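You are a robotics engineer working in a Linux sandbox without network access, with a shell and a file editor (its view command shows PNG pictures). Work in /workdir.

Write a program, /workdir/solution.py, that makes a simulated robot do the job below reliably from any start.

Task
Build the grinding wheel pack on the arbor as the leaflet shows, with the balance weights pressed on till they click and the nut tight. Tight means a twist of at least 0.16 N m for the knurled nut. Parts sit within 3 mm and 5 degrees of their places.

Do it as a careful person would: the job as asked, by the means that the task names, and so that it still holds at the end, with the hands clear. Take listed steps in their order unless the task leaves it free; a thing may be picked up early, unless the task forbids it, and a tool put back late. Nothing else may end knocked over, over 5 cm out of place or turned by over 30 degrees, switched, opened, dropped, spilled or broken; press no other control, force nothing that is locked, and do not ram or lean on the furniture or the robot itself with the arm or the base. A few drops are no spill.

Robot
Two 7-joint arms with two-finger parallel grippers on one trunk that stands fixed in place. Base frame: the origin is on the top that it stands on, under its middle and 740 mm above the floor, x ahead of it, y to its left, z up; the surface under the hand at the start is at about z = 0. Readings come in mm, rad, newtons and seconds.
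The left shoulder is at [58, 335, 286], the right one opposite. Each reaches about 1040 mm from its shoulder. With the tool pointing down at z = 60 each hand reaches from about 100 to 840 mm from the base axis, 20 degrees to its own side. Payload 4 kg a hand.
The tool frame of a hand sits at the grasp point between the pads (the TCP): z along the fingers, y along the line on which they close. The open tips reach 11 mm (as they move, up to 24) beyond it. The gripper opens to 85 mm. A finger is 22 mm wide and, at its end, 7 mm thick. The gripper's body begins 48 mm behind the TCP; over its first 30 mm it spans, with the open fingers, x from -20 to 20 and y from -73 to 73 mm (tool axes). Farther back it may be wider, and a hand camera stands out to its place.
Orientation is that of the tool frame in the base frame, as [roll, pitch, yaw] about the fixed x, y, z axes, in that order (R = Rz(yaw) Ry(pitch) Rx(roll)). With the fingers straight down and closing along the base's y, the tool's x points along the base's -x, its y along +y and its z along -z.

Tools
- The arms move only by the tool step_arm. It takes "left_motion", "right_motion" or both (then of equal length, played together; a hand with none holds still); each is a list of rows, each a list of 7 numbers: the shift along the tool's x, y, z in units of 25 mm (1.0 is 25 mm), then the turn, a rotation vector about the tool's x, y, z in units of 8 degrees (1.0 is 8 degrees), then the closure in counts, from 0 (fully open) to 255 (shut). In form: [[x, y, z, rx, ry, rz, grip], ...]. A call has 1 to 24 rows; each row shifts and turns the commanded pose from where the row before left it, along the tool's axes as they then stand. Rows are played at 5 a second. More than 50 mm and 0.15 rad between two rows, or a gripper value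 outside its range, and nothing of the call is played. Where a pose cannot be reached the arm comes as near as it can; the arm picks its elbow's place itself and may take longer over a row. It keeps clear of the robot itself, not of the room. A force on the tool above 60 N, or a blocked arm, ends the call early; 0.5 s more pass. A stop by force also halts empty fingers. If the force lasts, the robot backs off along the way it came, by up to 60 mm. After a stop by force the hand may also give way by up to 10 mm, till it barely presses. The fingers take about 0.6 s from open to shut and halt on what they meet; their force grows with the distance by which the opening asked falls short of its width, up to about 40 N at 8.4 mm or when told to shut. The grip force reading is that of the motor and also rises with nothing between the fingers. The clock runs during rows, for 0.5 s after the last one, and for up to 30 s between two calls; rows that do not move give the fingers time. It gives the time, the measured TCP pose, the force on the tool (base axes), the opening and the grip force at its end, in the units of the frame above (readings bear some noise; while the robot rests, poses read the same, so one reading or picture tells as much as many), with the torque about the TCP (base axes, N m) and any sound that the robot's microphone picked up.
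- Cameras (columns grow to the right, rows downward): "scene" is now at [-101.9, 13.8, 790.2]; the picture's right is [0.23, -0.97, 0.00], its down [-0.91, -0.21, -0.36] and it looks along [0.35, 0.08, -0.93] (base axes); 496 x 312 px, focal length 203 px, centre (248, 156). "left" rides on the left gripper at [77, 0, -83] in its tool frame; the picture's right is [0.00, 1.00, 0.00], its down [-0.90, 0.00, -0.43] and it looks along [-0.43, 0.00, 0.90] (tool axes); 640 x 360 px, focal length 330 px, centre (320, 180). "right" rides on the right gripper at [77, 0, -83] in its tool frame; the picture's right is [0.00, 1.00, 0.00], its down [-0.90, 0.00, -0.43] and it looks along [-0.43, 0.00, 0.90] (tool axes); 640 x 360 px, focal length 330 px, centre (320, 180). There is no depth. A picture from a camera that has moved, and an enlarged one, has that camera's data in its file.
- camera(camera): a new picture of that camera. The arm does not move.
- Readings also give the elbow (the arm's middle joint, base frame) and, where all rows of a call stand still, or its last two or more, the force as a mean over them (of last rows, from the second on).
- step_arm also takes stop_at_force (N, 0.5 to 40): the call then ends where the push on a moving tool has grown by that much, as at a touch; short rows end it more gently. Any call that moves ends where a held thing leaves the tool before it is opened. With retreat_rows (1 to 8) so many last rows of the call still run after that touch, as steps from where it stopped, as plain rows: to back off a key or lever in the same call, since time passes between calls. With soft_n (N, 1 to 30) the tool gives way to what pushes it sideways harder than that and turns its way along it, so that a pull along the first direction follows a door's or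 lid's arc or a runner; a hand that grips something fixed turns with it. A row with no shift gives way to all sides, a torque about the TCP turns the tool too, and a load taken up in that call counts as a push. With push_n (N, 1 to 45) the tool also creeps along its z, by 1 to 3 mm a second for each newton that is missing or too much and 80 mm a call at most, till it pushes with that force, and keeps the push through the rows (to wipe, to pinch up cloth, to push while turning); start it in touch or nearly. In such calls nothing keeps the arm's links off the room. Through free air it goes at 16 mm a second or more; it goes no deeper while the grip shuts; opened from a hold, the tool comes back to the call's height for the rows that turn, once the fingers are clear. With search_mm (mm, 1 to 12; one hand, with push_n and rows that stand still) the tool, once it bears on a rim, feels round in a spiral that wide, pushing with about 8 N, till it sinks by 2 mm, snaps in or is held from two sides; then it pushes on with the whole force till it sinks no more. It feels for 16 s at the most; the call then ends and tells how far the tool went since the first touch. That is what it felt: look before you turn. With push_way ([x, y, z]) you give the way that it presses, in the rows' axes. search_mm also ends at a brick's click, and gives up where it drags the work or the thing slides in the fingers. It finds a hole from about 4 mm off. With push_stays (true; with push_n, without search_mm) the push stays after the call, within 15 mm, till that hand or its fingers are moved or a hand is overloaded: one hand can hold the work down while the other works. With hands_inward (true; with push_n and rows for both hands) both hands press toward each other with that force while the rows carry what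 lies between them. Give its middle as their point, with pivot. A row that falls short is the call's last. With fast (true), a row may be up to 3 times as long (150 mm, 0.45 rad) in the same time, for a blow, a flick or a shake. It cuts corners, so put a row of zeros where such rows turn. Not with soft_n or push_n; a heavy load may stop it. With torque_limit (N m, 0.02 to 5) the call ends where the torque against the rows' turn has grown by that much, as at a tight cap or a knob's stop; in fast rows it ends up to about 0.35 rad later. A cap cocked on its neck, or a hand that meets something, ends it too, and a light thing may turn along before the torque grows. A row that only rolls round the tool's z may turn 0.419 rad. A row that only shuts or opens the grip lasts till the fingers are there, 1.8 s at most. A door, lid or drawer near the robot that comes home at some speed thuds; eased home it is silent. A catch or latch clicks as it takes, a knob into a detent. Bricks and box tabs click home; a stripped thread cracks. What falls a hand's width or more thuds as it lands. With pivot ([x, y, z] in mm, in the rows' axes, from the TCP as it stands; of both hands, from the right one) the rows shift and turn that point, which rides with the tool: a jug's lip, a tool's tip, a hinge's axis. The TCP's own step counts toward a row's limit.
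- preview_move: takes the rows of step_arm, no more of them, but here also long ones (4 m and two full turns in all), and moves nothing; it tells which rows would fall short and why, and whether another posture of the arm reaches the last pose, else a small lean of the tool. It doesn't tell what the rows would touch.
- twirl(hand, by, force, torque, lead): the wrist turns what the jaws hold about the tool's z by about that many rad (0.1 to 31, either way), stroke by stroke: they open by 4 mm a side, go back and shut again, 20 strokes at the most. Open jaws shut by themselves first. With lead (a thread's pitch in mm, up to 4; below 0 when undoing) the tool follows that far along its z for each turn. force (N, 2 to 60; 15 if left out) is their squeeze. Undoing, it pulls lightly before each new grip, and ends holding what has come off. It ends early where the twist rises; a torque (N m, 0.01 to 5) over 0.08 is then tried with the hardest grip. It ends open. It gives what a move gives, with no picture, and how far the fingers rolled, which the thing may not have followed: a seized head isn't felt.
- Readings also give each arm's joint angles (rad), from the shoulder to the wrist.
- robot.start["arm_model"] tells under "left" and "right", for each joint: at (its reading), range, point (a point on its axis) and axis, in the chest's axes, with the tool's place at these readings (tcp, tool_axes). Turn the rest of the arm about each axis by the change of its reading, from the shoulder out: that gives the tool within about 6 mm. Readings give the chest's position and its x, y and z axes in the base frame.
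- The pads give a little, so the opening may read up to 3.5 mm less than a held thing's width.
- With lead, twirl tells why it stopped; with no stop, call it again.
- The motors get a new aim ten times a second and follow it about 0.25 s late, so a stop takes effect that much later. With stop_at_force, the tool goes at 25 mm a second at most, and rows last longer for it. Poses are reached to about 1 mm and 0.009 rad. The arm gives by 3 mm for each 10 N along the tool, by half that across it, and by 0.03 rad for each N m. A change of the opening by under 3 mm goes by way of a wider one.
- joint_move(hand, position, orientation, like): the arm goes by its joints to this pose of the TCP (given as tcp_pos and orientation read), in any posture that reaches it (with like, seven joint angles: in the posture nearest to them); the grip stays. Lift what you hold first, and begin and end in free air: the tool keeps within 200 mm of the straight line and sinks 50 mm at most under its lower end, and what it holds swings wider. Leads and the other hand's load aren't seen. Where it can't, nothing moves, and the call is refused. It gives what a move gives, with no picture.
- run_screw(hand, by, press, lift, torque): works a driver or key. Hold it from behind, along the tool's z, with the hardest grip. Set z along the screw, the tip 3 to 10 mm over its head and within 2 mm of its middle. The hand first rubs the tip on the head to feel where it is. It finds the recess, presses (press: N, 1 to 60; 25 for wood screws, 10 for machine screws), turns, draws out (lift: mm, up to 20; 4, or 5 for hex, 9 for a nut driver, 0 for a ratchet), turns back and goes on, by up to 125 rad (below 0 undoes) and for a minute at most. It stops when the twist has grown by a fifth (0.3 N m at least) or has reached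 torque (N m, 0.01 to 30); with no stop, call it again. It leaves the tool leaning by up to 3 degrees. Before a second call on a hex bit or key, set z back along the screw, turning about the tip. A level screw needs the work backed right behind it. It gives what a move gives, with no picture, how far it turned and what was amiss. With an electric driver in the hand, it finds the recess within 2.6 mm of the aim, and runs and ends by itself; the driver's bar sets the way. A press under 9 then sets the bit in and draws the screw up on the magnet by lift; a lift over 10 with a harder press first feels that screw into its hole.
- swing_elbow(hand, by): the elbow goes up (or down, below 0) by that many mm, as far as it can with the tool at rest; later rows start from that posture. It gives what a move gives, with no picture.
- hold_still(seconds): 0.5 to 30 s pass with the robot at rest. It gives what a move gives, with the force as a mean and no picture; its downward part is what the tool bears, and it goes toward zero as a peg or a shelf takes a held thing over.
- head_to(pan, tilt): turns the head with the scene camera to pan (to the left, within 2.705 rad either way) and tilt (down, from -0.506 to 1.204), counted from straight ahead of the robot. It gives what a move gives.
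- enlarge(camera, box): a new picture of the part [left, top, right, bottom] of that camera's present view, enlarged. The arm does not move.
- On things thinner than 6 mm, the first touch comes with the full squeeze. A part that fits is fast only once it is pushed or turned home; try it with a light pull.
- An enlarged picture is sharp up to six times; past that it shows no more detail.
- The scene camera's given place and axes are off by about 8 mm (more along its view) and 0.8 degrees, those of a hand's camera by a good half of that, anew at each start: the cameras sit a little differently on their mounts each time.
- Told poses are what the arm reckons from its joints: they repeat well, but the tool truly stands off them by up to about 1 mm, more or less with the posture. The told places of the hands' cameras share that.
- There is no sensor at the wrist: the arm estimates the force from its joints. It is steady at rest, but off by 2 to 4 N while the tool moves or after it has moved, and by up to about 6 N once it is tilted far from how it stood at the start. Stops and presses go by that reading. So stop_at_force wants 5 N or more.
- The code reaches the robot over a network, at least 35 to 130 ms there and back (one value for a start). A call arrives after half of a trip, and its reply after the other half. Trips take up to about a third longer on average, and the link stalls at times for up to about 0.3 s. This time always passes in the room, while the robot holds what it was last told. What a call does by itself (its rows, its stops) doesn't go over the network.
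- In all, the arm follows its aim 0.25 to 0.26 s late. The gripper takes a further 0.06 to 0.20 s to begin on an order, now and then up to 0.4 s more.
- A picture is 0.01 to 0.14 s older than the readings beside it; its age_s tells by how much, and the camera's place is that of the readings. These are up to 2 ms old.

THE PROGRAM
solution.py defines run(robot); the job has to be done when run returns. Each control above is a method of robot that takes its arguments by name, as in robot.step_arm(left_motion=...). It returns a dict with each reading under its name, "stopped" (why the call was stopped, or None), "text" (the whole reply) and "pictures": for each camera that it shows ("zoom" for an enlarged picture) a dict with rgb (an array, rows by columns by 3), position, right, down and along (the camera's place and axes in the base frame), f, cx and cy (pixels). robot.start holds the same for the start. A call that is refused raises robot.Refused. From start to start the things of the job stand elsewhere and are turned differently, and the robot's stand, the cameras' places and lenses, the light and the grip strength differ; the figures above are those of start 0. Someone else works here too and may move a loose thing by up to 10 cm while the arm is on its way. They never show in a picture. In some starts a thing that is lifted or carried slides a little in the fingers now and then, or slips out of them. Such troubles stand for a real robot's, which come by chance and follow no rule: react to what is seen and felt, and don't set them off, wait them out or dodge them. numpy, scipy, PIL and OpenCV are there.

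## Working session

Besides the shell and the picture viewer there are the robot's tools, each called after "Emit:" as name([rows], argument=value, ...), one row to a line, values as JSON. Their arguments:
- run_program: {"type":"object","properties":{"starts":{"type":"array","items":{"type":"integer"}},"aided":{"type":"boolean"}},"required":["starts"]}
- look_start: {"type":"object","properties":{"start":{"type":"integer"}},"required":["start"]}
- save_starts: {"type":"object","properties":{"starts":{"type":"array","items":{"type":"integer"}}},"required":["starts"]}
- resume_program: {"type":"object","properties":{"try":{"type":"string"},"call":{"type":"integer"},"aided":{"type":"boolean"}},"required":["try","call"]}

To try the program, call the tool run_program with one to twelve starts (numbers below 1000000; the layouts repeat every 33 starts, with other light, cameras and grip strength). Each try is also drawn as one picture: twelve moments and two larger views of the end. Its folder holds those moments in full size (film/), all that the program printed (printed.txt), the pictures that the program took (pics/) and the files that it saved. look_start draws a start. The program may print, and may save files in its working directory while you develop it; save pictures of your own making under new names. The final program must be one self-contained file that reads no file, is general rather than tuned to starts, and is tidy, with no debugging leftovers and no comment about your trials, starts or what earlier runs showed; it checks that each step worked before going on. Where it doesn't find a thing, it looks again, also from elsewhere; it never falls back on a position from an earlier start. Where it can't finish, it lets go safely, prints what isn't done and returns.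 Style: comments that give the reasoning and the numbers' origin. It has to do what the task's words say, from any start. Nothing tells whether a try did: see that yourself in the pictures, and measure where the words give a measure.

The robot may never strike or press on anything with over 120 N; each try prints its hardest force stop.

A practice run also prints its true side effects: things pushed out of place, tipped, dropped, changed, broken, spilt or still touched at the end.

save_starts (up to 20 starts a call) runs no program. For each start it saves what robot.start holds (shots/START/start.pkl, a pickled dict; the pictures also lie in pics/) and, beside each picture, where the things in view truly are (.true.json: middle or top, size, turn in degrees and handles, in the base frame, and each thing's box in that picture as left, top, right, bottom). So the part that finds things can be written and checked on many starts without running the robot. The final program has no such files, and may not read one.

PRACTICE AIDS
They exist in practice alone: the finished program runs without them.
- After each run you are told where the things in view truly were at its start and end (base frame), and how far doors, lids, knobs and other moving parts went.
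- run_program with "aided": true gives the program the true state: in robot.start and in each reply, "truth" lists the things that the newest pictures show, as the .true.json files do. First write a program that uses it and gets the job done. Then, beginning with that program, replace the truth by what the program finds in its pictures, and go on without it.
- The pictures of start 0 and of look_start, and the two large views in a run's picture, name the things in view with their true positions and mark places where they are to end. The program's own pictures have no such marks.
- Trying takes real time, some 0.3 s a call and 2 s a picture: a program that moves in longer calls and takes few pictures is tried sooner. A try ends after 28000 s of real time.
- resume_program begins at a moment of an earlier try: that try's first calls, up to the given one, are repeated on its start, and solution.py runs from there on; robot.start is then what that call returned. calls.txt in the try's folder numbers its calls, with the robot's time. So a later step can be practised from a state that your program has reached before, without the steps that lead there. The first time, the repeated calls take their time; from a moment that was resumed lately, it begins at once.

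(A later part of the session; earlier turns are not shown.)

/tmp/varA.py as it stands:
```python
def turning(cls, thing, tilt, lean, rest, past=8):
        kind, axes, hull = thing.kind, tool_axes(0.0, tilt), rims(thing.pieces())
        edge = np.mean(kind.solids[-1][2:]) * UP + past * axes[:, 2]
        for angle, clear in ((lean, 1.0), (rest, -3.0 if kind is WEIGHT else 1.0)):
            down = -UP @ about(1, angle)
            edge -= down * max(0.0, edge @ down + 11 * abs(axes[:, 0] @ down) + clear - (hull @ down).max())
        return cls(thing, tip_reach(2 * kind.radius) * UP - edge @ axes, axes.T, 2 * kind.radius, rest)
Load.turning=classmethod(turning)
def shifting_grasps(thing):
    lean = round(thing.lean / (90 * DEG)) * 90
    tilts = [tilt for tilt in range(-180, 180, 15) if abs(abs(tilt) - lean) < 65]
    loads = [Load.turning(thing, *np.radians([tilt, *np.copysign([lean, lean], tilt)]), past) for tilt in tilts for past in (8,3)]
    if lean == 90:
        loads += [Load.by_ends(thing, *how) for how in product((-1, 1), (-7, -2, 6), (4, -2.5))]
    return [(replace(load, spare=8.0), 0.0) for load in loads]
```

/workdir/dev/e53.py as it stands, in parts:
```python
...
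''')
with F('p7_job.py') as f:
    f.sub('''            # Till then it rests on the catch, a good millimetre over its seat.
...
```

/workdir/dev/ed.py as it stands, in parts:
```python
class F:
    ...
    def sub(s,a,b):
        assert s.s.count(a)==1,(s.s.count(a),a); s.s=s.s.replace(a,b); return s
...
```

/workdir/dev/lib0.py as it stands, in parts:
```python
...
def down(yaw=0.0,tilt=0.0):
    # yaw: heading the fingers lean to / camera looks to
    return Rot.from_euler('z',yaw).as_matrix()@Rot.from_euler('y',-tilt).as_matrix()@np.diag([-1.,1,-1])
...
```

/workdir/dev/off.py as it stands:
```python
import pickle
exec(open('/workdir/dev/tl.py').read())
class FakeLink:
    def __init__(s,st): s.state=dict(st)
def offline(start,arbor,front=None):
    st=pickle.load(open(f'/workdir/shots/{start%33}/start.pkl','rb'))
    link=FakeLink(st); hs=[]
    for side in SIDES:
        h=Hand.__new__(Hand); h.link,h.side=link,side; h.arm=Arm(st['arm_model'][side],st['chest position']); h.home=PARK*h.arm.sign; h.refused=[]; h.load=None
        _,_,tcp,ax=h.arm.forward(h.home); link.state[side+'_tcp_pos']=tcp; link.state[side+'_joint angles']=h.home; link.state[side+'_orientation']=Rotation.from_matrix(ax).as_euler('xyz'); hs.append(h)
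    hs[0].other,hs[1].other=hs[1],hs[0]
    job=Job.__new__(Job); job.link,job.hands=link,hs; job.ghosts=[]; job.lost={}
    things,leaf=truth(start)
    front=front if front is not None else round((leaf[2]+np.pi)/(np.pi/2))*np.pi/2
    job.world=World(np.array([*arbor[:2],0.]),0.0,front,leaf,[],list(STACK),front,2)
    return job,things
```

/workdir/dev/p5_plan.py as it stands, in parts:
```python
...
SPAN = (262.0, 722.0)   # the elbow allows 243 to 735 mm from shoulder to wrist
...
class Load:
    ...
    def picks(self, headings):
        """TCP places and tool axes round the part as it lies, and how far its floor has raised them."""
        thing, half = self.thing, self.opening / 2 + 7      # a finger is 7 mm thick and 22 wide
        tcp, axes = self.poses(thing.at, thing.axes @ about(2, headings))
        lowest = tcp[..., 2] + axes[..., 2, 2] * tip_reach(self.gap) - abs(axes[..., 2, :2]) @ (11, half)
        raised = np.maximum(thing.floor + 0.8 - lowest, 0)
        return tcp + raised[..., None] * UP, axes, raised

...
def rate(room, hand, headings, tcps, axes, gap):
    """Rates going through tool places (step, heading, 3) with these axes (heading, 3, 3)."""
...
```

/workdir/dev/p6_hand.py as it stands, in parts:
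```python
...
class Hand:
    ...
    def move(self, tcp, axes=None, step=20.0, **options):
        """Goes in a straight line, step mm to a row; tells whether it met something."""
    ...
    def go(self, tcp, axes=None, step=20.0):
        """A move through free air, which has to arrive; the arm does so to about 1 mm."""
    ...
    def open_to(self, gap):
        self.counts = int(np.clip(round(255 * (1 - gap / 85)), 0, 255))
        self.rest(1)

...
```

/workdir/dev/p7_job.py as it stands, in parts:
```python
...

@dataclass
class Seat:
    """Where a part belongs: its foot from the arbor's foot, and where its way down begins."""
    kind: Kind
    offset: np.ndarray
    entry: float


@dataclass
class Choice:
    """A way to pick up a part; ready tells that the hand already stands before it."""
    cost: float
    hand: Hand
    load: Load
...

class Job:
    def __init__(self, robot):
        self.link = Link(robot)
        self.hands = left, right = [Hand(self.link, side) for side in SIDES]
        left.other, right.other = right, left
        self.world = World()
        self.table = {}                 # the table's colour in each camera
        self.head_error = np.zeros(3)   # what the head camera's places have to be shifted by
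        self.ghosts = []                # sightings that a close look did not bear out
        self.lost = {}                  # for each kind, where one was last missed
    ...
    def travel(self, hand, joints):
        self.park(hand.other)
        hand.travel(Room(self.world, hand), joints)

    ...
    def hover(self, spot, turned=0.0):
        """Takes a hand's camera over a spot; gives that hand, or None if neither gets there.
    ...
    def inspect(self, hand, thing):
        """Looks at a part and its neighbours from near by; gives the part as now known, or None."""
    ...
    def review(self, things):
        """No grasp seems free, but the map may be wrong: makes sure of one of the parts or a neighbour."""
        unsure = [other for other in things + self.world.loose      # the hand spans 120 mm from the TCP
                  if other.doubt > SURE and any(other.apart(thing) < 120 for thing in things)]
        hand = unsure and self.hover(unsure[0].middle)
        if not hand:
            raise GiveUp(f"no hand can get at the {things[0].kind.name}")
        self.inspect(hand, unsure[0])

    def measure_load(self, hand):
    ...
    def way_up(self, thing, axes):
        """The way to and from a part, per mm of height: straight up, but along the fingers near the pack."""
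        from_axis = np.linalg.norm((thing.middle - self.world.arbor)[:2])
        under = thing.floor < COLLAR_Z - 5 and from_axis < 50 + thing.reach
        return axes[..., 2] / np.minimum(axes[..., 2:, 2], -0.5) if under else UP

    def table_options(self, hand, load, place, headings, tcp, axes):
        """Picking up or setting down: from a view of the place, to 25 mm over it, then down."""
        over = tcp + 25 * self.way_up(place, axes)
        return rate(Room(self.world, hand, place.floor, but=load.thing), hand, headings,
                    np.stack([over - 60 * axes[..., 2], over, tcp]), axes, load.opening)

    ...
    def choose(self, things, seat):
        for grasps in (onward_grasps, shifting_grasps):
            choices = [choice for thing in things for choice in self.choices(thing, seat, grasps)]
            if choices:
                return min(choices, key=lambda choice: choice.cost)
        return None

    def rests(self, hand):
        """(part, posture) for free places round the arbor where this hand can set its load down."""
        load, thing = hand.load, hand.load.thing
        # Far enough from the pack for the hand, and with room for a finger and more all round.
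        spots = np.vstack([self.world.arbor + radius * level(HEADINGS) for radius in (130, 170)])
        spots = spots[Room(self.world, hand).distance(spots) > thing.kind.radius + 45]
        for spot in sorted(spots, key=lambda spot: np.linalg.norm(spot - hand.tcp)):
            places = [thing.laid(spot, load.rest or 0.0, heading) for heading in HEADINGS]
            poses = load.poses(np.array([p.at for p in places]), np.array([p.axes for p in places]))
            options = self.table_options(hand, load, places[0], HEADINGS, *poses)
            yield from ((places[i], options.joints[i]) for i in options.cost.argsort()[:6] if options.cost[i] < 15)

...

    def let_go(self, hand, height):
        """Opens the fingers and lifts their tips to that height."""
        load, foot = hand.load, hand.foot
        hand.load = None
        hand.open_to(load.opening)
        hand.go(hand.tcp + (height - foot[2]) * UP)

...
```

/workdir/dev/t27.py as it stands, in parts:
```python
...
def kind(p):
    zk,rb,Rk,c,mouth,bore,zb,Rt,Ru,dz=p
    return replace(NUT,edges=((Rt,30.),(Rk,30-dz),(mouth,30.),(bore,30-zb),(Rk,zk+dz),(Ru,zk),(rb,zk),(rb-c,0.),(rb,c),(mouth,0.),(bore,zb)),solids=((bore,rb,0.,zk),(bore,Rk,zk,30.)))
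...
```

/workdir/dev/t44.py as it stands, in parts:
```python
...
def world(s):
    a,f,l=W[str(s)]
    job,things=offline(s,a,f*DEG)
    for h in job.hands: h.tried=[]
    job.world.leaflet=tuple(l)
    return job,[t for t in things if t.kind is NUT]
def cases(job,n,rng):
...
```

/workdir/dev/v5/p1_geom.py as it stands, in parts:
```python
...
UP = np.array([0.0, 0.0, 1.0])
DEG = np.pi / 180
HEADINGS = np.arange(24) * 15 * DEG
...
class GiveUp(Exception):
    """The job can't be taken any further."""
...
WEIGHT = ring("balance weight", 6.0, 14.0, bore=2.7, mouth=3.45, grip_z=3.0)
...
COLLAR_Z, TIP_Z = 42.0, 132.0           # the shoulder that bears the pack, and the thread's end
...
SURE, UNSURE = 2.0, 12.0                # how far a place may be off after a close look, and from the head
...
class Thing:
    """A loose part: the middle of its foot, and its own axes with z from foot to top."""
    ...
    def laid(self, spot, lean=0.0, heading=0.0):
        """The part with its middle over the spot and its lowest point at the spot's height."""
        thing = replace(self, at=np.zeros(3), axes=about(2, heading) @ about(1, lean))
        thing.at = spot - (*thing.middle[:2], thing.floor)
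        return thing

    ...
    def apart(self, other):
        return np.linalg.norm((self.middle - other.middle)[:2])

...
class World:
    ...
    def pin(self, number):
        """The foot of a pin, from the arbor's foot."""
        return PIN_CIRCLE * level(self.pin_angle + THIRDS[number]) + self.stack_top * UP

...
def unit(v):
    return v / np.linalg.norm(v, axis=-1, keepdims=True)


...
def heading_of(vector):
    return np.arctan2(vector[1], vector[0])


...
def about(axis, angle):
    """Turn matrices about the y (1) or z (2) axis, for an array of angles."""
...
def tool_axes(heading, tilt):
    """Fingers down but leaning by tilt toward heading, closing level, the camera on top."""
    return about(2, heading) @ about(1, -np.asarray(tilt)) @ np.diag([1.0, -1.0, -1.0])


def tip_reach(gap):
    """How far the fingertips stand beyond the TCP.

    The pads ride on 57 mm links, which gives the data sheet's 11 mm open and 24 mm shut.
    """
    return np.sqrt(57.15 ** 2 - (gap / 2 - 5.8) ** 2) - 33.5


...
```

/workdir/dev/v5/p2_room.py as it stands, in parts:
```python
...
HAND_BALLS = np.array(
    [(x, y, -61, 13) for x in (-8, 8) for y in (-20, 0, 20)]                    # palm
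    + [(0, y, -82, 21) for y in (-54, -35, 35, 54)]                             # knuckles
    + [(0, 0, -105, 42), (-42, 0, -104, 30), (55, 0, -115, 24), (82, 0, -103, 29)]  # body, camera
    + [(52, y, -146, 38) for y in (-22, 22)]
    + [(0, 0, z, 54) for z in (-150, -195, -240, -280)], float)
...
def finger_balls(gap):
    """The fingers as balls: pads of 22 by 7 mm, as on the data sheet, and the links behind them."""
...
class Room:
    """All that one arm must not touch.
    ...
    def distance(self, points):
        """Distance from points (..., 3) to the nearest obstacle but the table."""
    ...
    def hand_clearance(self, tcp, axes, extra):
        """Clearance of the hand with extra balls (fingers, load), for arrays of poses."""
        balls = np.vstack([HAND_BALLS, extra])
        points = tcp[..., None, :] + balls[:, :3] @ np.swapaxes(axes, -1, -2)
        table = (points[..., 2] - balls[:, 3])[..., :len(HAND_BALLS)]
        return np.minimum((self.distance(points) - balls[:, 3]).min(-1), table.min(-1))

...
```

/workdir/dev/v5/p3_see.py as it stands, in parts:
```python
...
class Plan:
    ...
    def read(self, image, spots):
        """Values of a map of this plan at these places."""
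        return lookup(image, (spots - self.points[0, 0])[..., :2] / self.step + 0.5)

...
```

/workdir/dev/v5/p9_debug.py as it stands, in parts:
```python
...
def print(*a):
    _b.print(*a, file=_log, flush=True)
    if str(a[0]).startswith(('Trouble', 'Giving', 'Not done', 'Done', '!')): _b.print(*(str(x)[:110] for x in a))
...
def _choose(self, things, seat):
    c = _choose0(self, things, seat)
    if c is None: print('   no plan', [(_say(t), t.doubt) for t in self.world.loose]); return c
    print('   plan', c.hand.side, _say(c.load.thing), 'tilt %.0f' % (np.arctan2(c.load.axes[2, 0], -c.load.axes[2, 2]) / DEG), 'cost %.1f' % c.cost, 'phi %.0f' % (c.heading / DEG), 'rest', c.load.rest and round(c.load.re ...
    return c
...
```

```bash
cd /workdir; cat > dev/t45.py <<'E'
__name__='x'
exec(open('/workdir/dev/t44.py').read())
exec(open('/tmp/varA.py').read())
for s,p in ((0,(-39,14)),(1,(50,4)),(2,(42,4)),(2,(-12,39)),(14,(-24,-31))):
    job,nut=world(s); w=job.world
    spot=w.arbor+[*p,12]; t=Thing(WEIGHT,spot,SURE); w.loose=nut+[t]
    print('case',s,p)
    for hand in job.hands:
      for load,_ in shifting_grasps(t)[1::2]:
        tcp,axes,raised=load.picks(HEADINGS)
        over=tcp+25*job.way_up(t,axes); tc=np.stack([over-60*axes[...,2],over,tcp])
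        room=Room(w,hand,t.floor,but=t)
        near=room.hand_clearance(tc,axes,finger_balls(load.opening))
        span=hand.arm.span(tc,axes); spare=np.minimum(span-SPAN[0],SPAN[1]-span).min(0)
        n=np.where(spare>0,near.min(0),-99); i=n.argmax()
        if n[i]<-8: continue
        balls=np.vstack([HAND_BALLS,finger_balls(load.opening)])
        P=tcp[i]+balls[:,:3]@axes[i].T; d=room.distance(P)-balls[:,3]
        print('  ',hand.side,'tilt %.0f'%(np.arctan2(load.axes[2,0],-load.axes[2,2])/DEG),'head',round(HEADINGS[i]/DEG),'near',near[:,i],'ball',balls[d.argmin()],'cost',job.table_options(hand,load,t,HEADINGS,tcp,axes).cost.min().round(1))
E
python3 dev/t45.py
```

```text
case 0 (-39, 14)
   left tilt -45 head 210 near [21.39 17.29 -4.5 ] ball [ -7.  -13.6  19.5   4.5] cost inf
   left tilt -30 head 135 near [23.85 11.98 -1.4 ] ball [-7.  13.6 19.5  4.5] cost inf
   left tilt -15 head 210 near [12.55 -1.48 -7.59] ball [ -4.  -18.    3.5   9. ] cost inf
   left tilt 15 head 330 near [23.23  7.83 -0.18] ball [  82.    0. -103.   29.] cost inf
   left tilt 30 head 330 near [-0.41 14.03  2.18] ball [  7.  -13.6  19.5   4.5] cost inf
   left tilt 45 head 15 near [13.21 14.62 -2.1 ] ball [ 7.  13.6 19.5  4.5] cost inf
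   left tilt 60 head 30 near [18.84 22.07 -3.42] ball [ 7.  13.6 19.5  4.5] cost inf
   right tilt -45 head 120 near [29.22 20.47 -3.17] ball [-7.  13.6 19.5  4.5] cost inf
   right tilt -30 head 135 near [23.85 11.98 -1.4 ] ball [-7.  13.6 19.5  4.5] cost inf
   right tilt 15 head 330 near [23.23  7.83 -0.18] ball [  82.    0. -103.   29.] cost inf
   right tilt 30 head 330 near [-0.41 14.03  2.18] ball [  7.  -13.6  19.5   4.5] cost inf
   right tilt 45 head 315 near [12.55 12.31 -0.06] ball [  7.  -13.6  19.5   4.5] cost inf
   right tilt 60 head 270 near [69.44 26.75 -4.5 ] ball [  7.  -13.6  19.5   4.5] cost inf
case 1 (50, 4)
   left tilt -45 head 75 near [52.18 16.87  1.06] ball [ -4.  -18.    3.5   9. ] cost inf
   left tilt -30 head 75 near [31.48  8.52 -1.59] ball [ -4.  -18.    3.5   9. ] cost inf
   left tilt -15 head 60 near [18.31  4.14 -2.18] ball [  0.  -26.  -24.5  16. ] cost inf
   left tilt 15 head 240 near [18.31  4.14 -2.18] ball [  0.   26.  -24.5  16. ] cost inf
   left tilt 30 head 255 near [31.48  8.52 -1.59] ball [ 4.  18.   3.5  9. ] cost inf
   left tilt 45 head 255 near [52.18 16.87  1.06] ball [ 4.  18.   3.5  9. ] cost inf
   left tilt 60 head 270 near [43.39 24.07 -1.98] ball [ 4.  18.   3.5  9. ] cost inf
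   right tilt -45 head 285 near [20.76 12.97 -1.83] ball [-4.  18.   3.5  9. ] cost inf
   right tilt -30 head 285 near [26.21  4.29 -5.83] ball [  0.   26.  -24.5  16. ] cost inf
   right tilt 30 head 105 near [26.21  4.29 -5.83] ball [  0.  -26.  -24.5  16. ] cost inf
   right tilt 45 head 105 near [30.57 12.97 -1.83] ball [  4.  -18.    3.5   9. ] cost inf
case 2 (42, 4)
   left tilt -45 head 45 near [44.25 21.37 -2.31] ball [ -7.  -13.6  19.5   4.5] cost inf
   left tilt -30 head 30 near [43.77 13.84 -0.53] ball [ -7.  -13.6  19.5   4.5] cost inf
   left tilt -15 head 45 near [16.43  1.7  -6.33] ball [ -42.    0. -104.   30.] cost inf
   left tilt 15 head 195 near [24.1   8.71 -0.14] ball [  82.    0. -103.   29.] cost inf
   left tilt 30 head 210 near [43.77 13.84 -0.53] ball [ 7.  13.6 19.5  4.5] cost inf
   left tilt 45 head 225 near [63.08 21.37 -2.31] ball [ 7.  13.6 19.5  4.5] cost inf
   right tilt -45 head 315 near [58.48 17.7  -4.07] ball [-7.  13.6 19.5  4.5] cost inf
   right tilt -30 head 345 near [44.84 14.85  0.42] ball [-7.  13.6 19.5  4.5] cost inf
   right tilt -15 head 45 near [16.43  1.7  -6.33] ball [ -42.    0. -104.   30.] cost inf
   right tilt 15 head 195 near [24.1   8.71 -0.14] ball [  82.    0. -103.   29.] cost inf
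   right tilt 30 head 165 near [44.84 14.85  0.42] ball [  7.  -13.6  19.5   4.5] cost inf
   right tilt 45 head 135 near [58.48 17.7  -4.07] ball [  7.  -13.6  19.5   4.5] cost inf
   right tilt 60 head 120 near [74.98 29.73 -4.5 ] ball [  7.  -13.6  19.5   4.5] cost inf
case 2 (-12, 39)
   left tilt -45 head 120 near [ 7.6  16.62  2.27] ball [ -7.  -13.6  19.5   4.5] cost 12.0
   left tilt -30 head 105 near [37.42 17.53  3.66] ball [-7.  13.6 19.5  4.5] cost 6.9
   left tilt -15 head 105 near [24.17  9.11  1.11] ball [ -42.    0. -104.   30.] cost inf
   left tilt 15 head 300 near [22.07  6.61 -0.04] ball [ 7.  13.6 19.5  4.5] cost inf
   left tilt 30 head 285 near [46.99 17.53  3.66] ball [  7.  -13.6  19.5   4.5] cost 7.4
   left tilt 45 head 300 near [26.87 27.16  2.27] ball [ 7.  13.6 19.5  4.5] cost 11.5
   left tilt 60 head 0 near [16.65 24.94 -5.61] ball [ 4.  18.   3.5  9. ] cost inf
   right tilt -45 head 120 near [ 7.6  16.62  2.27] ball [ -7.  -13.6  19.5   4.5] cost 10.6
   right tilt -30 head 105 near [37.42 17.53  3.66] ball [-7.  13.6 19.5  4.5] cost 7.3
   right tilt -15 head 105 near [24.17  9.11  1.11] ball [ -42.    0. -104.   30.] cost inf
   right tilt 15 head 300 near [22.07  6.61 -0.04] ball [ 7.  13.6 19.5  4.5] cost inf
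   right tilt 30 head 285 near [46.99 17.53  3.66] ball [  7.  -13.6  19.5   4.5] cost 7.8
   right tilt 45 head 300 near [26.87 27.16  2.27] ball [ 7.  13.6 19.5  4.5] cost 11.1
   right tilt 60 head 315 near [7.61 7.14 0.36] ball [ 7.  13.6 19.5  4.5] cost inf
case 14 (-24, -31)
   left tilt -45 head 165 near [15.47  8.85 -7.69] ball [-4.  18.   3.5  9. ] cost inf
   left tilt -30 head 180 near [-5.77 -7.73 -6.41] ball [  52.  -22. -146.   38.] cost inf
   left tilt -15 head 270 near [14.26 -0.73 -6.01] ball [ -4.  -18.    3.5   9. ] cost inf
   left tilt 15 head 75 near [ 5.06  2.77 -3.92] ball [ 7.  13.6 19.5  4.5] cost inf
   left tilt 30 head 0 near [-5.77 -1.74 -6.27] ball [  4.  -18.    3.5   9. ] cost inf
   left tilt 45 head 345 near [15.47  8.85 -7.69] ball [  4.  -18.    3.5   9. ] cost inf
   left tilt 60 head 345 near [16.71 13.35 -4.77] ball [  4.  -18.    3.5   9. ] cost inf
   right tilt -45 head 300 near [47.72  8.66 -7.86] ball [ -4.  -18.    3.5   9. ] cost inf
   right tilt 45 head 120 near [47.72  8.66 -7.86] ball [ 4.  18.   3.5  9. ] cost inf
   right tilt 60 head 105 near [74.93 33.24 -4.5 ] ball [ 7.  13.6 19.5  4.5] cost inf
```

```bash
cd /workdir; mkdir -p dev/v6; cp dev/p*.py dev/v6/; cat dev/ed.py; cat > dev/e54.py <<'E'
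from ed import F
with F('p7_job.py') as f:
    f.sub('''        """No grasp seems free, but the map may be wrong: makes sure of one of the parts or a neighbour."""
        unsure = [other for other in things + self.world.loose      # the hand spans 120 mm from the TCP
                  if other.doubt > SURE and any(other.apart(thing) < 120 for thing in things)]
        hand = unsure and self.hover(unsure[0].middle)
        if not hand:
            raise GiveUp(f"no hand can get at the {things[0].kind.name}")
        self.inspect(hand, unsure[0])
''','''        """No grasp seems free: makes sure of a part or a neighbour or, if the map is sure, shifts a part."""
        unsure = [other for other in things + self.world.loose      # the hand spans 120 mm from the TCP
                  if other.doubt > SURE and any(other.apart(thing) < 120 for thing in things)]
        if hand := unsure and self.hover(unsure[0].middle):
            self.inspect(hand, unsure[0])
        else:
            self.nudge(things[0])
''')
    f.sub('''    def rests(self, hand):
''','''    def sweeps(self, thing):
        """The ways to push a part by 30 mm and more with the flank of the shut fingers."""
        spot = thing.middle * (1, 1, 0) + (thing.floor + 3.5) * UP      # clears the plate's screws
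        for hand, tilt, side, short in product(self.hands, np.radians([-45, -25, 25, 45]), (-1, 1), (0, 5)):
            room, axes = Room(self.world, hand, thing.floor, but=thing), tool_axes(HEADINGS, tilt)
            way, back = side * axes[..., 1], -axes[..., 2]
            # The fingers' low corner goes through the part's middle, or a little short of it.
            tcp = spot - axes @ (-np.copysign(11, tilt), 0, tip_reach(0.0)) + short * unit(back * (1, 1, 0))
            start, end = tcp - (thing.reach + 12) * way, tcp + 30 * way
            path = np.stack([start + 90 * back, start + 35 * back, start, tcp, end, end + 35 * back])
            options = rate(room, hand, HEADINGS, path, axes, 0.0)
            # It is to end with room round it, and nearer to where the hands set parts down.
            goal = thing.middle + (37 + thing.reach) * way
            spare = room.distance(goal) - thing.reach
            cost = options.cost + 100 / (spare.clip(0) + 1) + short / 5
            cost += abs(np.linalg.norm(goal - self.world.arbor, axis=1) - 150) / 3
            i = cost.argmin()
            if cost[i] < np.inf and spare[i] > 0:
                yield Sweep(cost[i], hand, options.joints[i], axes[i], path[:, i], goal[i])

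    def rests(self, hand):
''')
    f.sub('''class Job:
''','''@dataclass
class Sweep:
    """A way to push a part to the goal; the path's TCP places begin at a view of the part."""
    cost: float
    hand: Hand
    joints: np.ndarray
    axes: np.ndarray
    path: np.ndarray
    goal: np.ndarray


class Job:
''')
    f.sub('''    def let_go(self, hand, height):
''','''    def nudge(self, thing):
        """Pushes a part out of a spot where no grasp reaches it; it then has to be found anew."""
        for looked in (False, True):
            sweep = min(self.sweeps(thing), key=lambda sweep: sweep.cost, default=None)
            if sweep is None or thing.floor > COLLAR_Z - 5:     # off the pack it would fall too far
                raise GiveUp(f"no hand can get at the {thing.kind.name}")
            hand = sweep.hand
            self.travel(hand, sweep.joints)
            hand.open_to(0 if looked else 40)
            if not looked and (thing := self.inspect(hand, thing)) is None:
                return
        _, over, start, _, end, _ = sweep.path
        self.world.loose.remove(thing)
        self.lost[thing.kind] = sweep.goal * (1, 1, 0)
        hand.go(over, sweep.axes)
        if not hand.move(start, stop_at_force=8):
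            hand.move(end, step=4.0, stop_at_force=8)
        hand.go(hand.tcp + 2 * (over - start))

    def let_go(self, hand, height):
''')
E
cd dev; PYTHONPATH=. python3 e54.py; cd ..; cat > dev/t46.py <<'E'
__name__='x'
exec(open('/workdir/dev/t44.py').read())
tot=0;bad=0;ng=0
for s in (0,1,2,5,7,9,14,16,20,25,32):
    job,nut=world(s); rng=np.random.default_rng(s); b=0
    for t in cases(job,30,rng):
        job.world.loose=nut+[t]
        seat=Seat(WEIGHT,job.world.pin(2),job.world.stack_top+13)
        if job.choose([t],seat): continue
        tot+=1; t0=time.time()
        sw=min(job.sweeps(t),key=lambda s:s.cost,default=None); dt=time.time()-t0
        if sw is None: bad+=1; print(s,(t.middle-job.world.arbor)[:2].round(),'NONE'); continue
        g=sw.goal-job.world.arbor; loc=abs(g@about(2,job.world.front)); on=loc[0]<45 and loc[1]<55
        t2=t.laid(sw.goal*(1,1,0)+12*on*UP,t.lean,heading_of(t.axes[:,2])); job.world.loose=nut+[t2]
        ok=job.choose([t2],seat) is not None; ng+=not ok
        if not ok or tot%6==0: print(s,(t.middle-job.world.arbor)[:2].round(),round(t.lean/DEG),sw.hand.side,'cost %.0f'%sw.cost,'->',g[:2].round(),'plate' if on else '','ok' if ok else 'STUCK','%.1fs'%dt)
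print(tot,bad,ng)
E
time python3 dev/t46.py
```

```text
class F:
    def __init__(s,n): s.p='/workdir/dev/'+n; s.s=open(s.p).read()
    def sub(s,a,b):
        assert s.s.count(a)==1,(s.s.count(a),a); s.s=s.s.replace(a,b); return s
    def cut(s,a,b,new):
        i=s.s.index(a); j=s.s.index(b,i) if b else len(s.s); s.s=s.s[:i]+new+s.s[j:]; return s
    def __enter__(s): return s
    def __exit__(s,t,*a):
        if t is None: open(s.p,'w').write(s.s)
0 [-25.  29.] NONE
0 [-39.   0.] NONE
0 [  7. -34.] NONE
0 [-39.  14.] NONE
1 [50.  4.] NONE
1 [39. -4.] NONE
1 [23. 29.] NONE
1 [31. 23.] NONE
1 [-14. -34.] NONE
1 [-14.  32.] NONE
1 [39. 17.] NONE
1 [ 41. -11.] NONE
1 [-27.  25.] NONE
1 [  1. -36.] NONE
2 [ 12. -34.] NONE
2 [42.  4.] NONE
2 [-12.  39.] NONE
2 [-33. -18.] NONE
5 [-26. -33.] NONE
5 [ 30. -21.] NONE
5 [-39.  11.] NONE
5 [ 22. -26.] NONE
5 [ 34. -20.] NONE
5 [ 30. -23.] NONE
5 [  2. -49.] 90 right cost 32 -> [-38. -72.]  ok 0.2s
5 [-31.  17.] NONE
5 [-33.  16.] NONE
5 [ 14. -34.] NONE
7 [ 42. -11.] NONE
7 [40. 17.] NONE
7 [ 31. -28.] 0 right cost 50 -> [ -6. -49.]  STUCK 0.2s
7 [-32. -16.] NONE
7 [-15. -32.] NONE
7 [40. 17.] NONE
7 [  5. -37.] NONE
7 [40. -2.] NONE
7 [33.  7.] NONE
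7 [48. 13.] NONE
7 [ -6. -39.] NONE
7 [42. -2.] NONE
9 [-32.  23.] NONE
9 [ 19. -30.] NONE
9 [42. 13.] NONE
9 [-35. -11.] NONE
9 [ 32. -25.] NONE
9 [ 24. -28.] NONE
9 [  1. -37.] NONE
9 [ 20. -33.] NONE
9 [16. 31.] NONE
14 [-13. -50.] NONE
14 [-34.  -6.] NONE
14 [-22. -51.] NONE
14 [-24. -31.] NONE
14 [-19. -32.] NONE
14 [18. 36.] 0 left cost 44 -> [-19.  57.]  STUCK 0.2s
14 [30. 26.] NONE
14 [-16. -36.] NONE
16 [ 16. -35.] NONE
16 [-32.  15.] NONE
16 [38. 15.] NONE
16 [40. -6.] NONE
16 [-18.  30.] NONE
16 [-1. 39.] NONE
20 [-26. -33.] NONE
20 [35.  3.] NONE
20 [-18. -29.] NONE
20 [ 12. -44.] 90 right cost 34 -> [-28. -67.]  STUCK 0.2s
20 [-26.  24.] NONE
20 [ -3. -34.] NONE
20 [-33.  15.] NONE
20 [-31. -22.] NONE
20 [23. 28.] NONE
25 [-36.  16.] NONE
25 [11. 38.] NONE
25 [ 8. 33.] NONE
25 [ 10. -38.] NONE
25 [ 36. -12.] NONE
25 [-29. -22.] NONE
25 [-35.   0.] NONE
25 [-33. -18.] NONE
25 [-38. -32.] NONE
25 [-37. -13.] NONE
25 [-38. -16.] NONE
32 [ -9. -44.] 90 right cost 37 -> [-53. -56.]  STUCK 0.2s
32 [30. 18.] NONE
32 [-27. -23.] NONE
32 [-38.  17.] NONE
32 [-37.   1.] NONE
32 [-27.  23.] NONE
32 [-37.   3.] NONE
32 [-42. -20.] NONE
103 86 4
real	1m16.064s
user	1m15.459s
sys	0m0.134s
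```

```bash
cd /workdir; cp dev/p7_job.py dev/p7_nudge_unused.txt; cp dev/v6/p7_job.py dev/p7_job.py; dev/mk.sh p7_job.py; tail -3 solution.py; cat dev/sup.py | head -40
```

```text
    _survey0(self)
    print('   world', self.world.arbor, 'front %.1f' % (self.world.front / DEG), 'leaflet', np.array(self.world.leaflet), 'mounts', [round(h.mount.support, 2) for h in self.hands])
Job.survey = _survey
import re,glob,sys,collections
# the least supports per context
d=collections.defaultdict(list)
for lg in sorted(glob.glob(sys.argv[1]+'/log.txt')):
    step='survey';k=0
    for l in open(lg):
        if l.startswith('Next'): step=l[6:-2]
        m=re.match(r'\s+fit(\d+) sup ([\d.]+) at \[(.*?)\]',l)
        if m:
            z=float(m[3].split()[2])
            ctx='pack' if abs(z)<2.5 and step!='x' and m else 'load'
            d[(step,'pack/table' if z<20 else 'high')].append((float(m[2]),lg[5:-8]+'/'+m[1]))
        m=re.match(r'\s+pose(\d+) sup ([\d.]+)',l)
        if m: d[(step,'pose')].append((float(m[2]),lg[5:-8]+'/'+m[1]))
for k,v in d.items():
    v.sort(); print(k,len(v),'med %.2f'%v[len(v)//2][0],' '.join(f'{a:.2f}:{b[4:]}' for a,b in v[:4]))
```

Emit:
run_program(starts=[200,201,202,203,204,205,206,207,208,209,210,211])

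```text
start 200: the program ran to its end; ended at 664 s after 376 calls; force stops 0; side effects: none; picture: runs/040_start200/film.png
truly, at the start (base frame, mm): back flange middle [360.0, -63.0, 5.0], turned 118.0 degrees; abrasive wheel middle [464.0, -198.0, 7.0], turned -56.0 degrees; spacer ring middle [326.0, 9.0, 5.0], turned -97.0 degrees; abrasive wheel middle [200.0, -191.0, 7.0], turned -128.0 degrees; spacer ring middle [475.0, 108.0, 5.0], turned 104.0 degrees; abrasive wheel middle [243.0, -61.0, 7.0], turned 36.0 degrees; balance flange middle [801.0, -124.0, 9.0], turned -57.0 degrees; balance weight middle [400.0, 100.0, 7.0], turned 157.0 degrees; balance weight middle [577.0, 34.0, 7.0], turned 68.0 degrees; balance weight middle [669.0, 131.0, 7.0], turned 87.0 degrees; knurled nut middle [292.0, -200.0, 15.0], turned -152.0 degrees; leaflet middle [485.0, 280.0, 133.0], turned -4.0 degrees
truly, at the end (base frame, mm): abrasive wheel middle [480.0, -20.0, 58.0], turned -40.0 degrees; abrasive wheel middle [480.0, -20.0, 80.0], turned -53.0 degrees; abrasive wheel middle [480.0, -20.0, 102.0], turned 97.0 degrees; balance flange middle [480.0, -20.0, 117.0], turned -120.0 degrees; balance weight middle [500.0, -8.0, 125.0], turned 142.0 degrees; balance weight middle [480.0, -43.0, 125.0], turned 83.0 degrees; balance weight middle [460.0, -8.0, 125.0], turned 27.0 degrees; knurled nut middle [480.0, -20.0, 134.0], turned 85.0 degrees
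Trouble: the knurled nut slipped out of the fingers.
Trouble: the knurled nut slipped out of the fingers.
Done: the pack is built and its nut is tight.

start 201: the program ran to its end; ended at 556 s after 291 calls; force stops 0; side effects: none; picture: runs/040_start201/film.png
truly, at the start (base frame, mm): back flange middle [604.0, -167.0, 5.0], turned 14.0 degrees; abrasive wheel middle [570.0, 92.0, 7.0], turned -65.0 degrees; spacer ring middle [433.0, -202.0, 5.0], turned -34.0 degrees; abrasive wheel middle [111.0, 35.0, 7.0], turned -47.0 degrees; spacer ring middle [613.0, -249.0, 5.0], turned 174.0 degrees; abrasive wheel middle [373.0, 86.0, 7.0], turned -115.0 degrees; balance flange middle [681.0, 5.0, 9.0], turned 116.0 degrees; balance weight middle [370.0, -62.0, 7.0], turned 170.0 degrees; balance weight middle [308.0, -128.0, 7.0], turned -116.0 degrees; balance weight middle [635.0, 101.0, 7.0], turned 120.0 degrees; knurled nut middle [265.0, -17.0, 15.0], turned -103.0 degrees; leaflet middle [536.0, 262.0, 133.0], turned -4.0 degrees
truly, at the end (base frame, mm): abrasive wheel middle [480.0, -20.0, 58.0], turned -96.0 degrees; abrasive wheel middle [480.0, -20.0, 80.0], turned 57.0 degrees; abrasive wheel middle [480.0, -20.0, 102.0], turned -83.0 degrees; balance flange middle [480.0, -20.0, 117.0], turned 119.0 degrees; balance weight middle [461.0, -9.0, 125.0], turned 140.0 degrees; balance weight middle [500.0, -9.0, 125.0], turned -41.0 degrees; balance weight middle [480.0, -43.0, 125.0], turned 30.0 degrees; knurled nut middle [480.0, -20.0, 134.0], turned -98.0 degrees
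Trouble: the green wheel stopped short of its place.
Done: the pack is built and its nut is tight.

start 202: the program ran to its end; ended at 531 s after 310 calls; force stops 0; side effects: none; picture: runs/040_start202/film.png
truly, at the start (base frame, mm): back flange middle [212.0, 35.0, 5.0], turned -122.0 degrees; abrasive wheel middle [131.0, -163.0, 7.0], turned -123.0 degrees; spacer ring middle [238.0, 139.0, 5.0], turned -67.0 degrees; abrasive wheel middle [269.0, 302.0, 7.0], turned -113.0 degrees; spacer ring middle [356.0, -182.0, 5.0], turned -84.0 degrees; abrasive wheel middle [382.0, -65.0, 7.0], turned 172.0 degrees; balance flange middle [258.0, -321.0, 9.0], turned 30.0 degrees; balance weight middle [296.0, 63.0, 7.0], turned -120.0 degrees; balance weight middle [380.0, -131.0, 7.0], turned 154.0 degrees; knurled nut middle [165.0, 250.0, 15.0], turned -74.0 degrees; leaflet middle [539.0, -39.0, 133.0], turned -93.0 degrees
truly, at the end (base frame, mm): abrasive wheel middle [280.0, -80.0, 58.0], turned -109.0 degrees; abrasive wheel middle [280.0, -80.0, 80.0], turned -99.0 degrees; abrasive wheel middle [280.0, -80.0, 102.0], turned 156.0 degrees; balance flange middle [280.0, -80.0, 117.0], turned 30.0 degrees; balance weight middle [292.0, -60.0, 125.0], turned -120.0 degrees; balance weight middle [257.0, -80.0, 125.0], turned 127.0 degrees; balance weight middle [291.0, -100.0, 125.0], turned -161.0 degrees; knurled nut middle [280.0, -80.0, 134.0], turned -53.0 degrees
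Done: the pack is built and its nut is tight.

start 203: the program ran to its end; ended at 558 s after 299 calls; force stops 0; side effects: none; picture: runs/040_start203/film.png
truly, at the start (base frame, mm): back flange middle [357.0, -186.0, 5.0], turned -162.0 degrees; abrasive wheel middle [398.0, -361.0, 7.0], turned -169.0 degrees; spacer ring middle [249.0, -138.0, 5.0], turned -131.0 degrees; abrasive wheel middle [277.0, 104.0, 7.0], turned 68.0 degrees; spacer ring middle [164.0, -374.0, 5.0], turned 60.0 degrees; abrasive wheel middle [251.0, -10.0, 7.0], turned 81.0 degrees; balance flange middle [392.0, -524.0, 9.0], turned -8.0 degrees; knurled nut middle [387.0, -15.0, 15.0], turned -118.0 degrees; leaflet middle [572.0, -251.0, 133.0], turned -87.0 degrees
truly, at the end (base frame, mm): abrasive wheel middle [280.0, -280.0, 58.0], turned 175.0 degrees; abrasive wheel middle [280.0, -280.0, 80.0], turned 128.0 degrees; abrasive wheel middle [280.0, -280.0, 102.0], turned 127.0 degrees; balance flange middle [280.0, -280.0, 117.0], turned -88.0 degrees; balance weight middle [291.0, -260.0, 125.0], turned -11.0 degrees; balance weight middle [292.0, -299.0, 125.0], turned 11.0 degrees; balance weight middle [257.0, -281.0, 125.0], turned -166.0 degrees; knurled nut middle [280.0, -280.0, 134.0], turned -109.0 degrees
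Done: the pack is built and its nut is tight.

start 204: the program ran to its end; ended at 546 s after 306 calls; force stops 0; side effects: none; picture: runs/040_start204/film.png
truly, at the start (base frame, mm): back flange middle [273.0, -64.0, 5.0], turned -171.0 degrees; abrasive wheel middle [371.0, -81.0, 7.0], turned 107.0 degrees; spacer ring middle [260.0, 10.0, 5.0], turned 134.0 degrees; abrasive wheel middle [393.0, 93.0, 7.0], turned 72.0 degrees; spacer ring middle [594.0, 48.0, 5.0], turned 84.0 degrees; abrasive wheel middle [136.0, -2.0, 7.0], turned 84.0 degrees; balance flange middle [582.0, -134.0, 9.0], turned 173.0 degrees; balance weight middle [663.0, -79.0, 7.0], turned -124.0 degrees; balance weight middle [503.0, -115.0, 7.0], turned 6.0 degrees; balance weight middle [721.0, 94.0, 7.0], turned -95.0 degrees; knurled nut middle [280.0, 92.0, 15.0], turned -72.0 degrees; leaflet middle [424.0, 273.0, 133.0], turned 9.0 degrees
truly, at the end (base frame, mm): back flange middle [480.0, -20.0, 47.0], turned 129.0 degrees; abrasive wheel middle [480.0, -20.0, 58.0], turned 136.0 degrees; spacer ring middle [480.0, -20.0, 69.0], turned 74.0 degrees; abrasive wheel middle [480.0, -20.0, 80.0], turned 56.0 degrees; spacer ring middle [480.0, -20.0, 91.0], turned 54.0 degrees; abrasive wheel middle [480.0, -20.0, 102.0], turned -6.0 degrees; balance flange middle [480.0, -20.0, 117.0], turned -119.0 degrees; balance weight middle [460.0, -9.0, 125.0], turned 177.0 degrees; balance weight middle [499.0, -8.0, 125.0], turned -24.0 degrees; balance weight middle [480.0, -42.0, 125.0], turned -34.0 degrees; knurled nut middle [480.0, -20.0, 134.0], turned -94.0 degrees
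Trouble: the cream wheel is not between the fingers.
Done: the pack is built and its nut is tight.

start 205: the program ran to its end; ended at 566 s after 320 calls; force stops 0; side effects: none; picture: runs/040_start205/film.png
truly, at the start (base frame, mm): back flange middle [265.0, -24.0, 5.0], turned -89.0 degrees; abrasive wheel middle [844.0, -36.0, 7.0], turned 91.0 degrees; spacer ring middle [596.0, -136.0, 5.0], turned 93.0 degrees; abrasive wheel middle [243.0, 150.0, 7.0], turned -66.0 degrees; spacer ring middle [767.0, 123.0, 5.0], turned 147.0 degrees; abrasive wheel middle [434.0, 105.0, 7.0], turned -65.0 degrees; balance flange middle [566.0, 125.0, 9.0], turned 28.0 degrees; balance weight middle [770.0, -223.0, 7.0], turned 37.0 degrees; balance weight middle [477.0, -50.0, 7.0], turned 120.0 degrees; knurled nut middle [409.0, -35.0, 15.0], turned 80.0 degrees; leaflet middle [542.0, 290.0, 133.0], turned 2.0 degrees
truly, at the end (base frame, mm): back flange middle [580.0, -20.0, 47.0], turned -179.0 degrees; abrasive wheel middle [580.0, -20.0, 58.0], turned 91.0 degrees; spacer ring middle [580.0, -20.0, 69.0], turned 122.0 degrees; abrasive wheel middle [580.0, -20.0, 80.0], turned -66.0 degrees; abrasive wheel middle [580.0, -20.0, 102.0], turned -80.0 degrees; balance flange middle [580.0, -20.0, 117.0], turned 1.0 degrees; balance weight middle [560.0, -9.0, 125.0], turned -152.0 degrees; balance weight middle [600.0, -8.0, 125.0], turned 67.0 degrees; balance weight middle [580.0, -43.0, 125.0], turned -134.0 degrees; knurled nut middle [580.0, -20.0, 134.0], turned -20.0 degrees
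Trouble: the green wheel is not between the fingers.
Trouble: the knurled nut slipped out of the fingers.
Done: the pack is built and its nut is tight.

start 206: the program ran to its end; ended at 739 s after 446 calls; force stops 0; side effects: none; picture: runs/040_start206/film.png
truly, at the start (base frame, mm): back flange middle [288.0, -62.0, 5.0], turned 119.0 degrees; abrasive wheel middle [435.0, -114.0, 7.0], turned -115.0 degrees; spacer ring middle [273.0, 90.0, 5.0], turned 156.0 degrees; abrasive wheel middle [161.0, 19.0, 7.0], turned -82.0 degrees; spacer ring middle [705.0, -50.0, 5.0], turned 180.0 degrees; abrasive wheel middle [236.0, -203.0, 7.0], turned 23.0 degrees; balance flange middle [546.0, -187.0, 9.0], turned -13.0 degrees; balance weight middle [568.0, -79.0, 7.0], turned -113.0 degrees; balance weight middle [490.0, 90.0, 7.0], turned -35.0 degrees; balance weight middle [369.0, -17.0, 7.0], turned 125.0 degrees; knurled nut middle [304.0, 22.0, 15.0], turned 85.0 degrees; leaflet middle [532.0, 255.0, 133.0], turned -4.0 degrees
truly, at the end (base frame, mm): back flange middle [480.0, -20.0, 47.0], turned 74.0 degrees; abrasive wheel middle [480.0, -20.0, 58.0], turned -144.0 degrees; abrasive wheel middle [480.0, -20.0, 80.0], turned -170.0 degrees; abrasive wheel middle [480.0, -20.0, 102.0], turned -123.0 degrees; balance flange middle [480.0, -20.0, 117.0], turned 4.0 degrees; balance weight middle [459.0, -10.0, 125.0], turned -109.0 degrees; balance weight middle [499.0, -7.0, 125.0], turned 14.0 degrees; balance weight middle [482.0, -42.0, 125.0], turned 73.0 degrees; knurled nut middle [480.0, -20.0, 134.0], turned 30.0 degrees
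Trouble: the balance weight slipped out of the fingers.
Trouble: the balance weight did not click.
Done: the pack is built and its nut is tight.

start 207: the program ran to its end; ended at 516 s after 285 calls; force stops 0; side effects: none; picture: runs/040_start207/film.png
truly, at the start (base frame, mm): back flange middle [134.0, -266.0, 5.0], turned -174.0 degrees; abrasive wheel middle [270.0, -18.0, 7.0], turned -42.0 degrees; spacer ring middle [183.0, 2.0, 5.0], turned 25.0 degrees; abrasive wheel middle [383.0, -102.0, 7.0], turned -52.0 degrees; spacer ring middle [178.0, -92.0, 5.0], turned -178.0 degrees; abrasive wheel middle [90.0, -62.0, 7.0], turned -173.0 degrees; balance flange middle [409.0, -199.0, 9.0], turned 177.0 degrees; knurled nut middle [261.0, 109.0, 15.0], turned 22.0 degrees; leaflet middle [572.0, -45.0, 133.0], turned -88.0 degrees
truly, at the end (base frame, mm): abrasive wheel middle [280.0, -130.0, 58.0], turned -11.0 degrees; abrasive wheel middle [280.0, -130.0, 80.0], turned -22.0 degrees; abrasive wheel middle [280.0, -130.0, 102.0], turned -68.0 degrees; balance flange middle [280.0, -130.0, 117.0], turned 150.0 degrees; balance weight middle [292.0, -150.0, 125.0], turned -151.0 degrees; balance weight middle [292.0, -110.0, 125.0], turned 119.0 degrees; balance weight middle [257.0, -130.0, 125.0], turned -56.0 degrees; knurled nut middle [280.0, -130.0, 134.0], turned 14.0 degrees
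Done: the pack is built and its nut is tight.

start 208: the program ran to its end; ended at 541 s after 316 calls; force stops 0; side effects: none; picture: runs/040_start208/film.png
truly, at the start (base frame, mm): back flange middle [703.0, -39.0, 5.0], turned -121.0 degrees; abrasive wheel middle [746.0, -187.0, 7.0], turned -116.0 degrees; spacer ring middle [207.0, -32.0, 5.0], turned -161.0 degrees; abrasive wheel middle [558.0, -206.0, 7.0], turned 41.0 degrees; spacer ring middle [751.0, 56.0, 5.0], turned 10.0 degrees; abrasive wheel middle [442.0, -255.0, 7.0], turned 17.0 degrees; balance flange middle [955.0, -1.0, 9.0], turned 90.0 degrees; balance weight middle [401.0, 80.0, 7.0], turned -66.0 degrees; balance weight middle [476.0, 30.0, 7.0], turned 55.0 degrees; balance weight middle [493.0, 117.0, 7.0], turned 106.0 degrees; knurled nut middle [459.0, -43.0, 15.0], turned -118.0 degrees; leaflet middle [566.0, 285.0, 133.0], turned 11.0 degrees
truly, at the end (base frame, mm): back flange middle [580.0, -20.0, 47.0], turned 180.0 degrees; abrasive wheel middle [580.0, -20.0, 58.0], turned -90.0 degrees; spacer ring middle [580.0, -20.0, 91.0], turned 65.0 degrees; abrasive wheel middle [580.0, -20.0, 80.0], turned 71.0 degrees; abrasive wheel middle [580.0, -20.0, 102.0], turned 2.0 degrees; balance flange middle [580.0, -20.0, 117.0], turned 120.0 degrees; balance weight middle [599.0, -8.0, 125.0], turned -96.0 degrees; balance weight middle [580.0, -43.0, 125.0], turned -156.0 degrees; balance weight middle [560.0, -8.0, 125.0], turned 31.0 degrees; knurled nut middle [580.0, -20.0, 134.0], turned -157.0 degrees
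Trouble: the green wheel is not between the fingers.
Done: the pack is built and its nut is tight.

start 209: the program ran to its end; ended at 523 s after 292 calls; force stops 0; side effects: none; picture: runs/040_start209/film.png
truly, at the start (base frame, mm): back flange middle [236.0, -119.0, 5.0], turned -58.0 degrees; abrasive wheel middle [569.0, -145.0, 7.0], turned -173.0 degrees; spacer ring middle [299.0, -39.0, 5.0], turned 145.0 degrees; abrasive wheel middle [86.0, -169.0, 7.0], turned -140.0 degrees; spacer ring middle [574.0, 61.0, 5.0], turned 0.0 degrees; abrasive wheel middle [437.0, -146.0, 7.0], turned 132.0 degrees; balance flange middle [773.0, -136.0, 9.0], turned -74.0 degrees; balance weight middle [652.0, 47.0, 7.0], turned 51.0 degrees; balance weight middle [508.0, 77.0, 7.0], turned -135.0 degrees; balance weight middle [532.0, 122.0, 7.0], turned -110.0 degrees; knurled nut middle [359.0, -25.0, 15.0], turned 3.0 degrees; leaflet middle [428.0, 290.0, 133.0], turned 8.0 degrees
truly, at the end (base frame, mm): abrasive wheel middle [480.0, -20.0, 58.0], turned -143.0 degrees; abrasive wheel middle [480.0, -20.0, 80.0], turned 10.0 degrees; abrasive wheel middle [480.0, -20.0, 102.0], turned 132.0 degrees; balance flange middle [480.0, -20.0, 117.0], turned -121.0 degrees; balance weight middle [500.0, -9.0, 125.0], turned 96.0 degrees; balance weight middle [480.0, -43.0, 125.0], turned 165.0 degrees; balance weight middle [461.0, -8.0, 125.0], turned 177.0 degrees; knurled nut middle [480.0, -20.0, 134.0], turned 55.0 degrees
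Done: the pack is built and its nut is tight.

start 210: the program ran to its end; ended at 621 s after 348 calls; force stops 0; side effects: none; picture: runs/040_start210/film.png
truly, at the start (base frame, mm): back flange middle [668.0, -132.0, 5.0], turned 59.0 degrees; abrasive wheel middle [800.0, 110.0, 7.0], turned 91.0 degrees; spacer ring middle [346.0, 124.0, 5.0], turned -82.0 degrees; abrasive wheel middle [354.0, -159.0, 7.0], turned 164.0 degrees; spacer ring middle [531.0, -180.0, 5.0], turned 26.0 degrees; abrasive wheel middle [434.0, -7.0, 7.0], turned 129.0 degrees; balance flange middle [693.0, -235.0, 9.0], turned 131.0 degrees; balance weight middle [480.0, -112.0, 7.0], turned -35.0 degrees; balance weight middle [708.0, 37.0, 7.0], turned -33.0 degrees; balance weight middle [482.0, 120.0, 7.0], turned 63.0 degrees; knurled nut middle [589.0, 93.0, 15.0], turned 53.0 degrees; leaflet middle [580.0, 295.0, 133.0], turned 5.0 degrees
truly, at the end (base frame, mm): back flange middle [580.0, -20.0, 47.0], turned 74.0 degrees; abrasive wheel middle [580.0, -20.0, 58.0], turned 90.0 degrees; spacer ring middle [580.0, -20.0, 91.0], turned -172.0 degrees; abrasive wheel middle [580.0, -20.0, 80.0], turned 74.0 degrees; spacer ring middle [580.0, -20.0, 69.0], turned -4.0 degrees; abrasive wheel middle [580.0, -20.0, 102.0], turned 158.0 degrees; balance flange middle [580.0, -20.0, 117.0], turned -119.0 degrees; balance weight middle [580.0, -43.0, 125.0], turned -5.0 degrees; balance weight middle [600.0, -8.0, 125.0], turned -64.0 degrees; balance weight middle [560.0, -9.0, 125.0], turned -9.0 degrees; knurled nut middle [580.0, -20.0, 134.0], turned 42.0 degrees
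Trouble: the spacer ring is not between the fingers.
Trouble: the cream wheel slipped out of the fingers.
Done: the pack is built and its nut is tight.

start 211: the program ran to its end; ended at 559 s after 317 calls; force stops 0; side effects: none; picture: runs/040_start211/film.png
truly, at the start (base frame, mm): back flange middle [382.0, -233.0, 5.0], turned 173.0 degrees; abrasive wheel middle [592.0, -12.0, 7.0], turned 159.0 degrees; spacer ring middle [442.0, -105.0, 5.0], turned -180.0 degrees; abrasive wheel middle [154.0, 103.0, 7.0], turned 100.0 degrees; spacer ring middle [667.0, -75.0, 5.0], turned 14.0 degrees; abrasive wheel middle [399.0, 58.0, 7.0], turned 37.0 degrees; balance flange middle [468.0, -204.0, 9.0], turned -99.0 degrees; balance weight middle [741.0, 139.0, 7.0], turned 27.0 degrees; balance weight middle [780.0, -89.0, 7.0], turned -133.0 degrees; balance weight middle [506.0, 66.0, 7.0], turned 124.0 degrees; knurled nut middle [307.0, -27.0, 15.0], turned 81.0 degrees; leaflet middle [441.0, 291.0, 133.0], turned 4.0 degrees
truly, at the end (base frame, mm): abrasive wheel middle [480.0, -20.0, 58.0], turned 158.0 degrees; abrasive wheel middle [480.0, -20.0, 80.0], turned -170.0 degrees; abrasive wheel middle [480.0, -20.0, 102.0], turned 52.0 degrees; balance flange middle [480.0, -20.0, 117.0], turned -120.0 degrees; balance weight middle [500.0, -8.0, 125.0], turned 58.0 degrees; balance weight middle [460.0, -8.0, 125.0], turned -133.0 degrees; balance weight middle [480.0, -43.0, 125.0], turned 124.0 degrees; knurled nut middle [480.0, -20.0, 134.0], turned 58.0 degrees
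Trouble: the balance flange slipped out of the fingers.
Done: the pack is built and its nut is tight.
```

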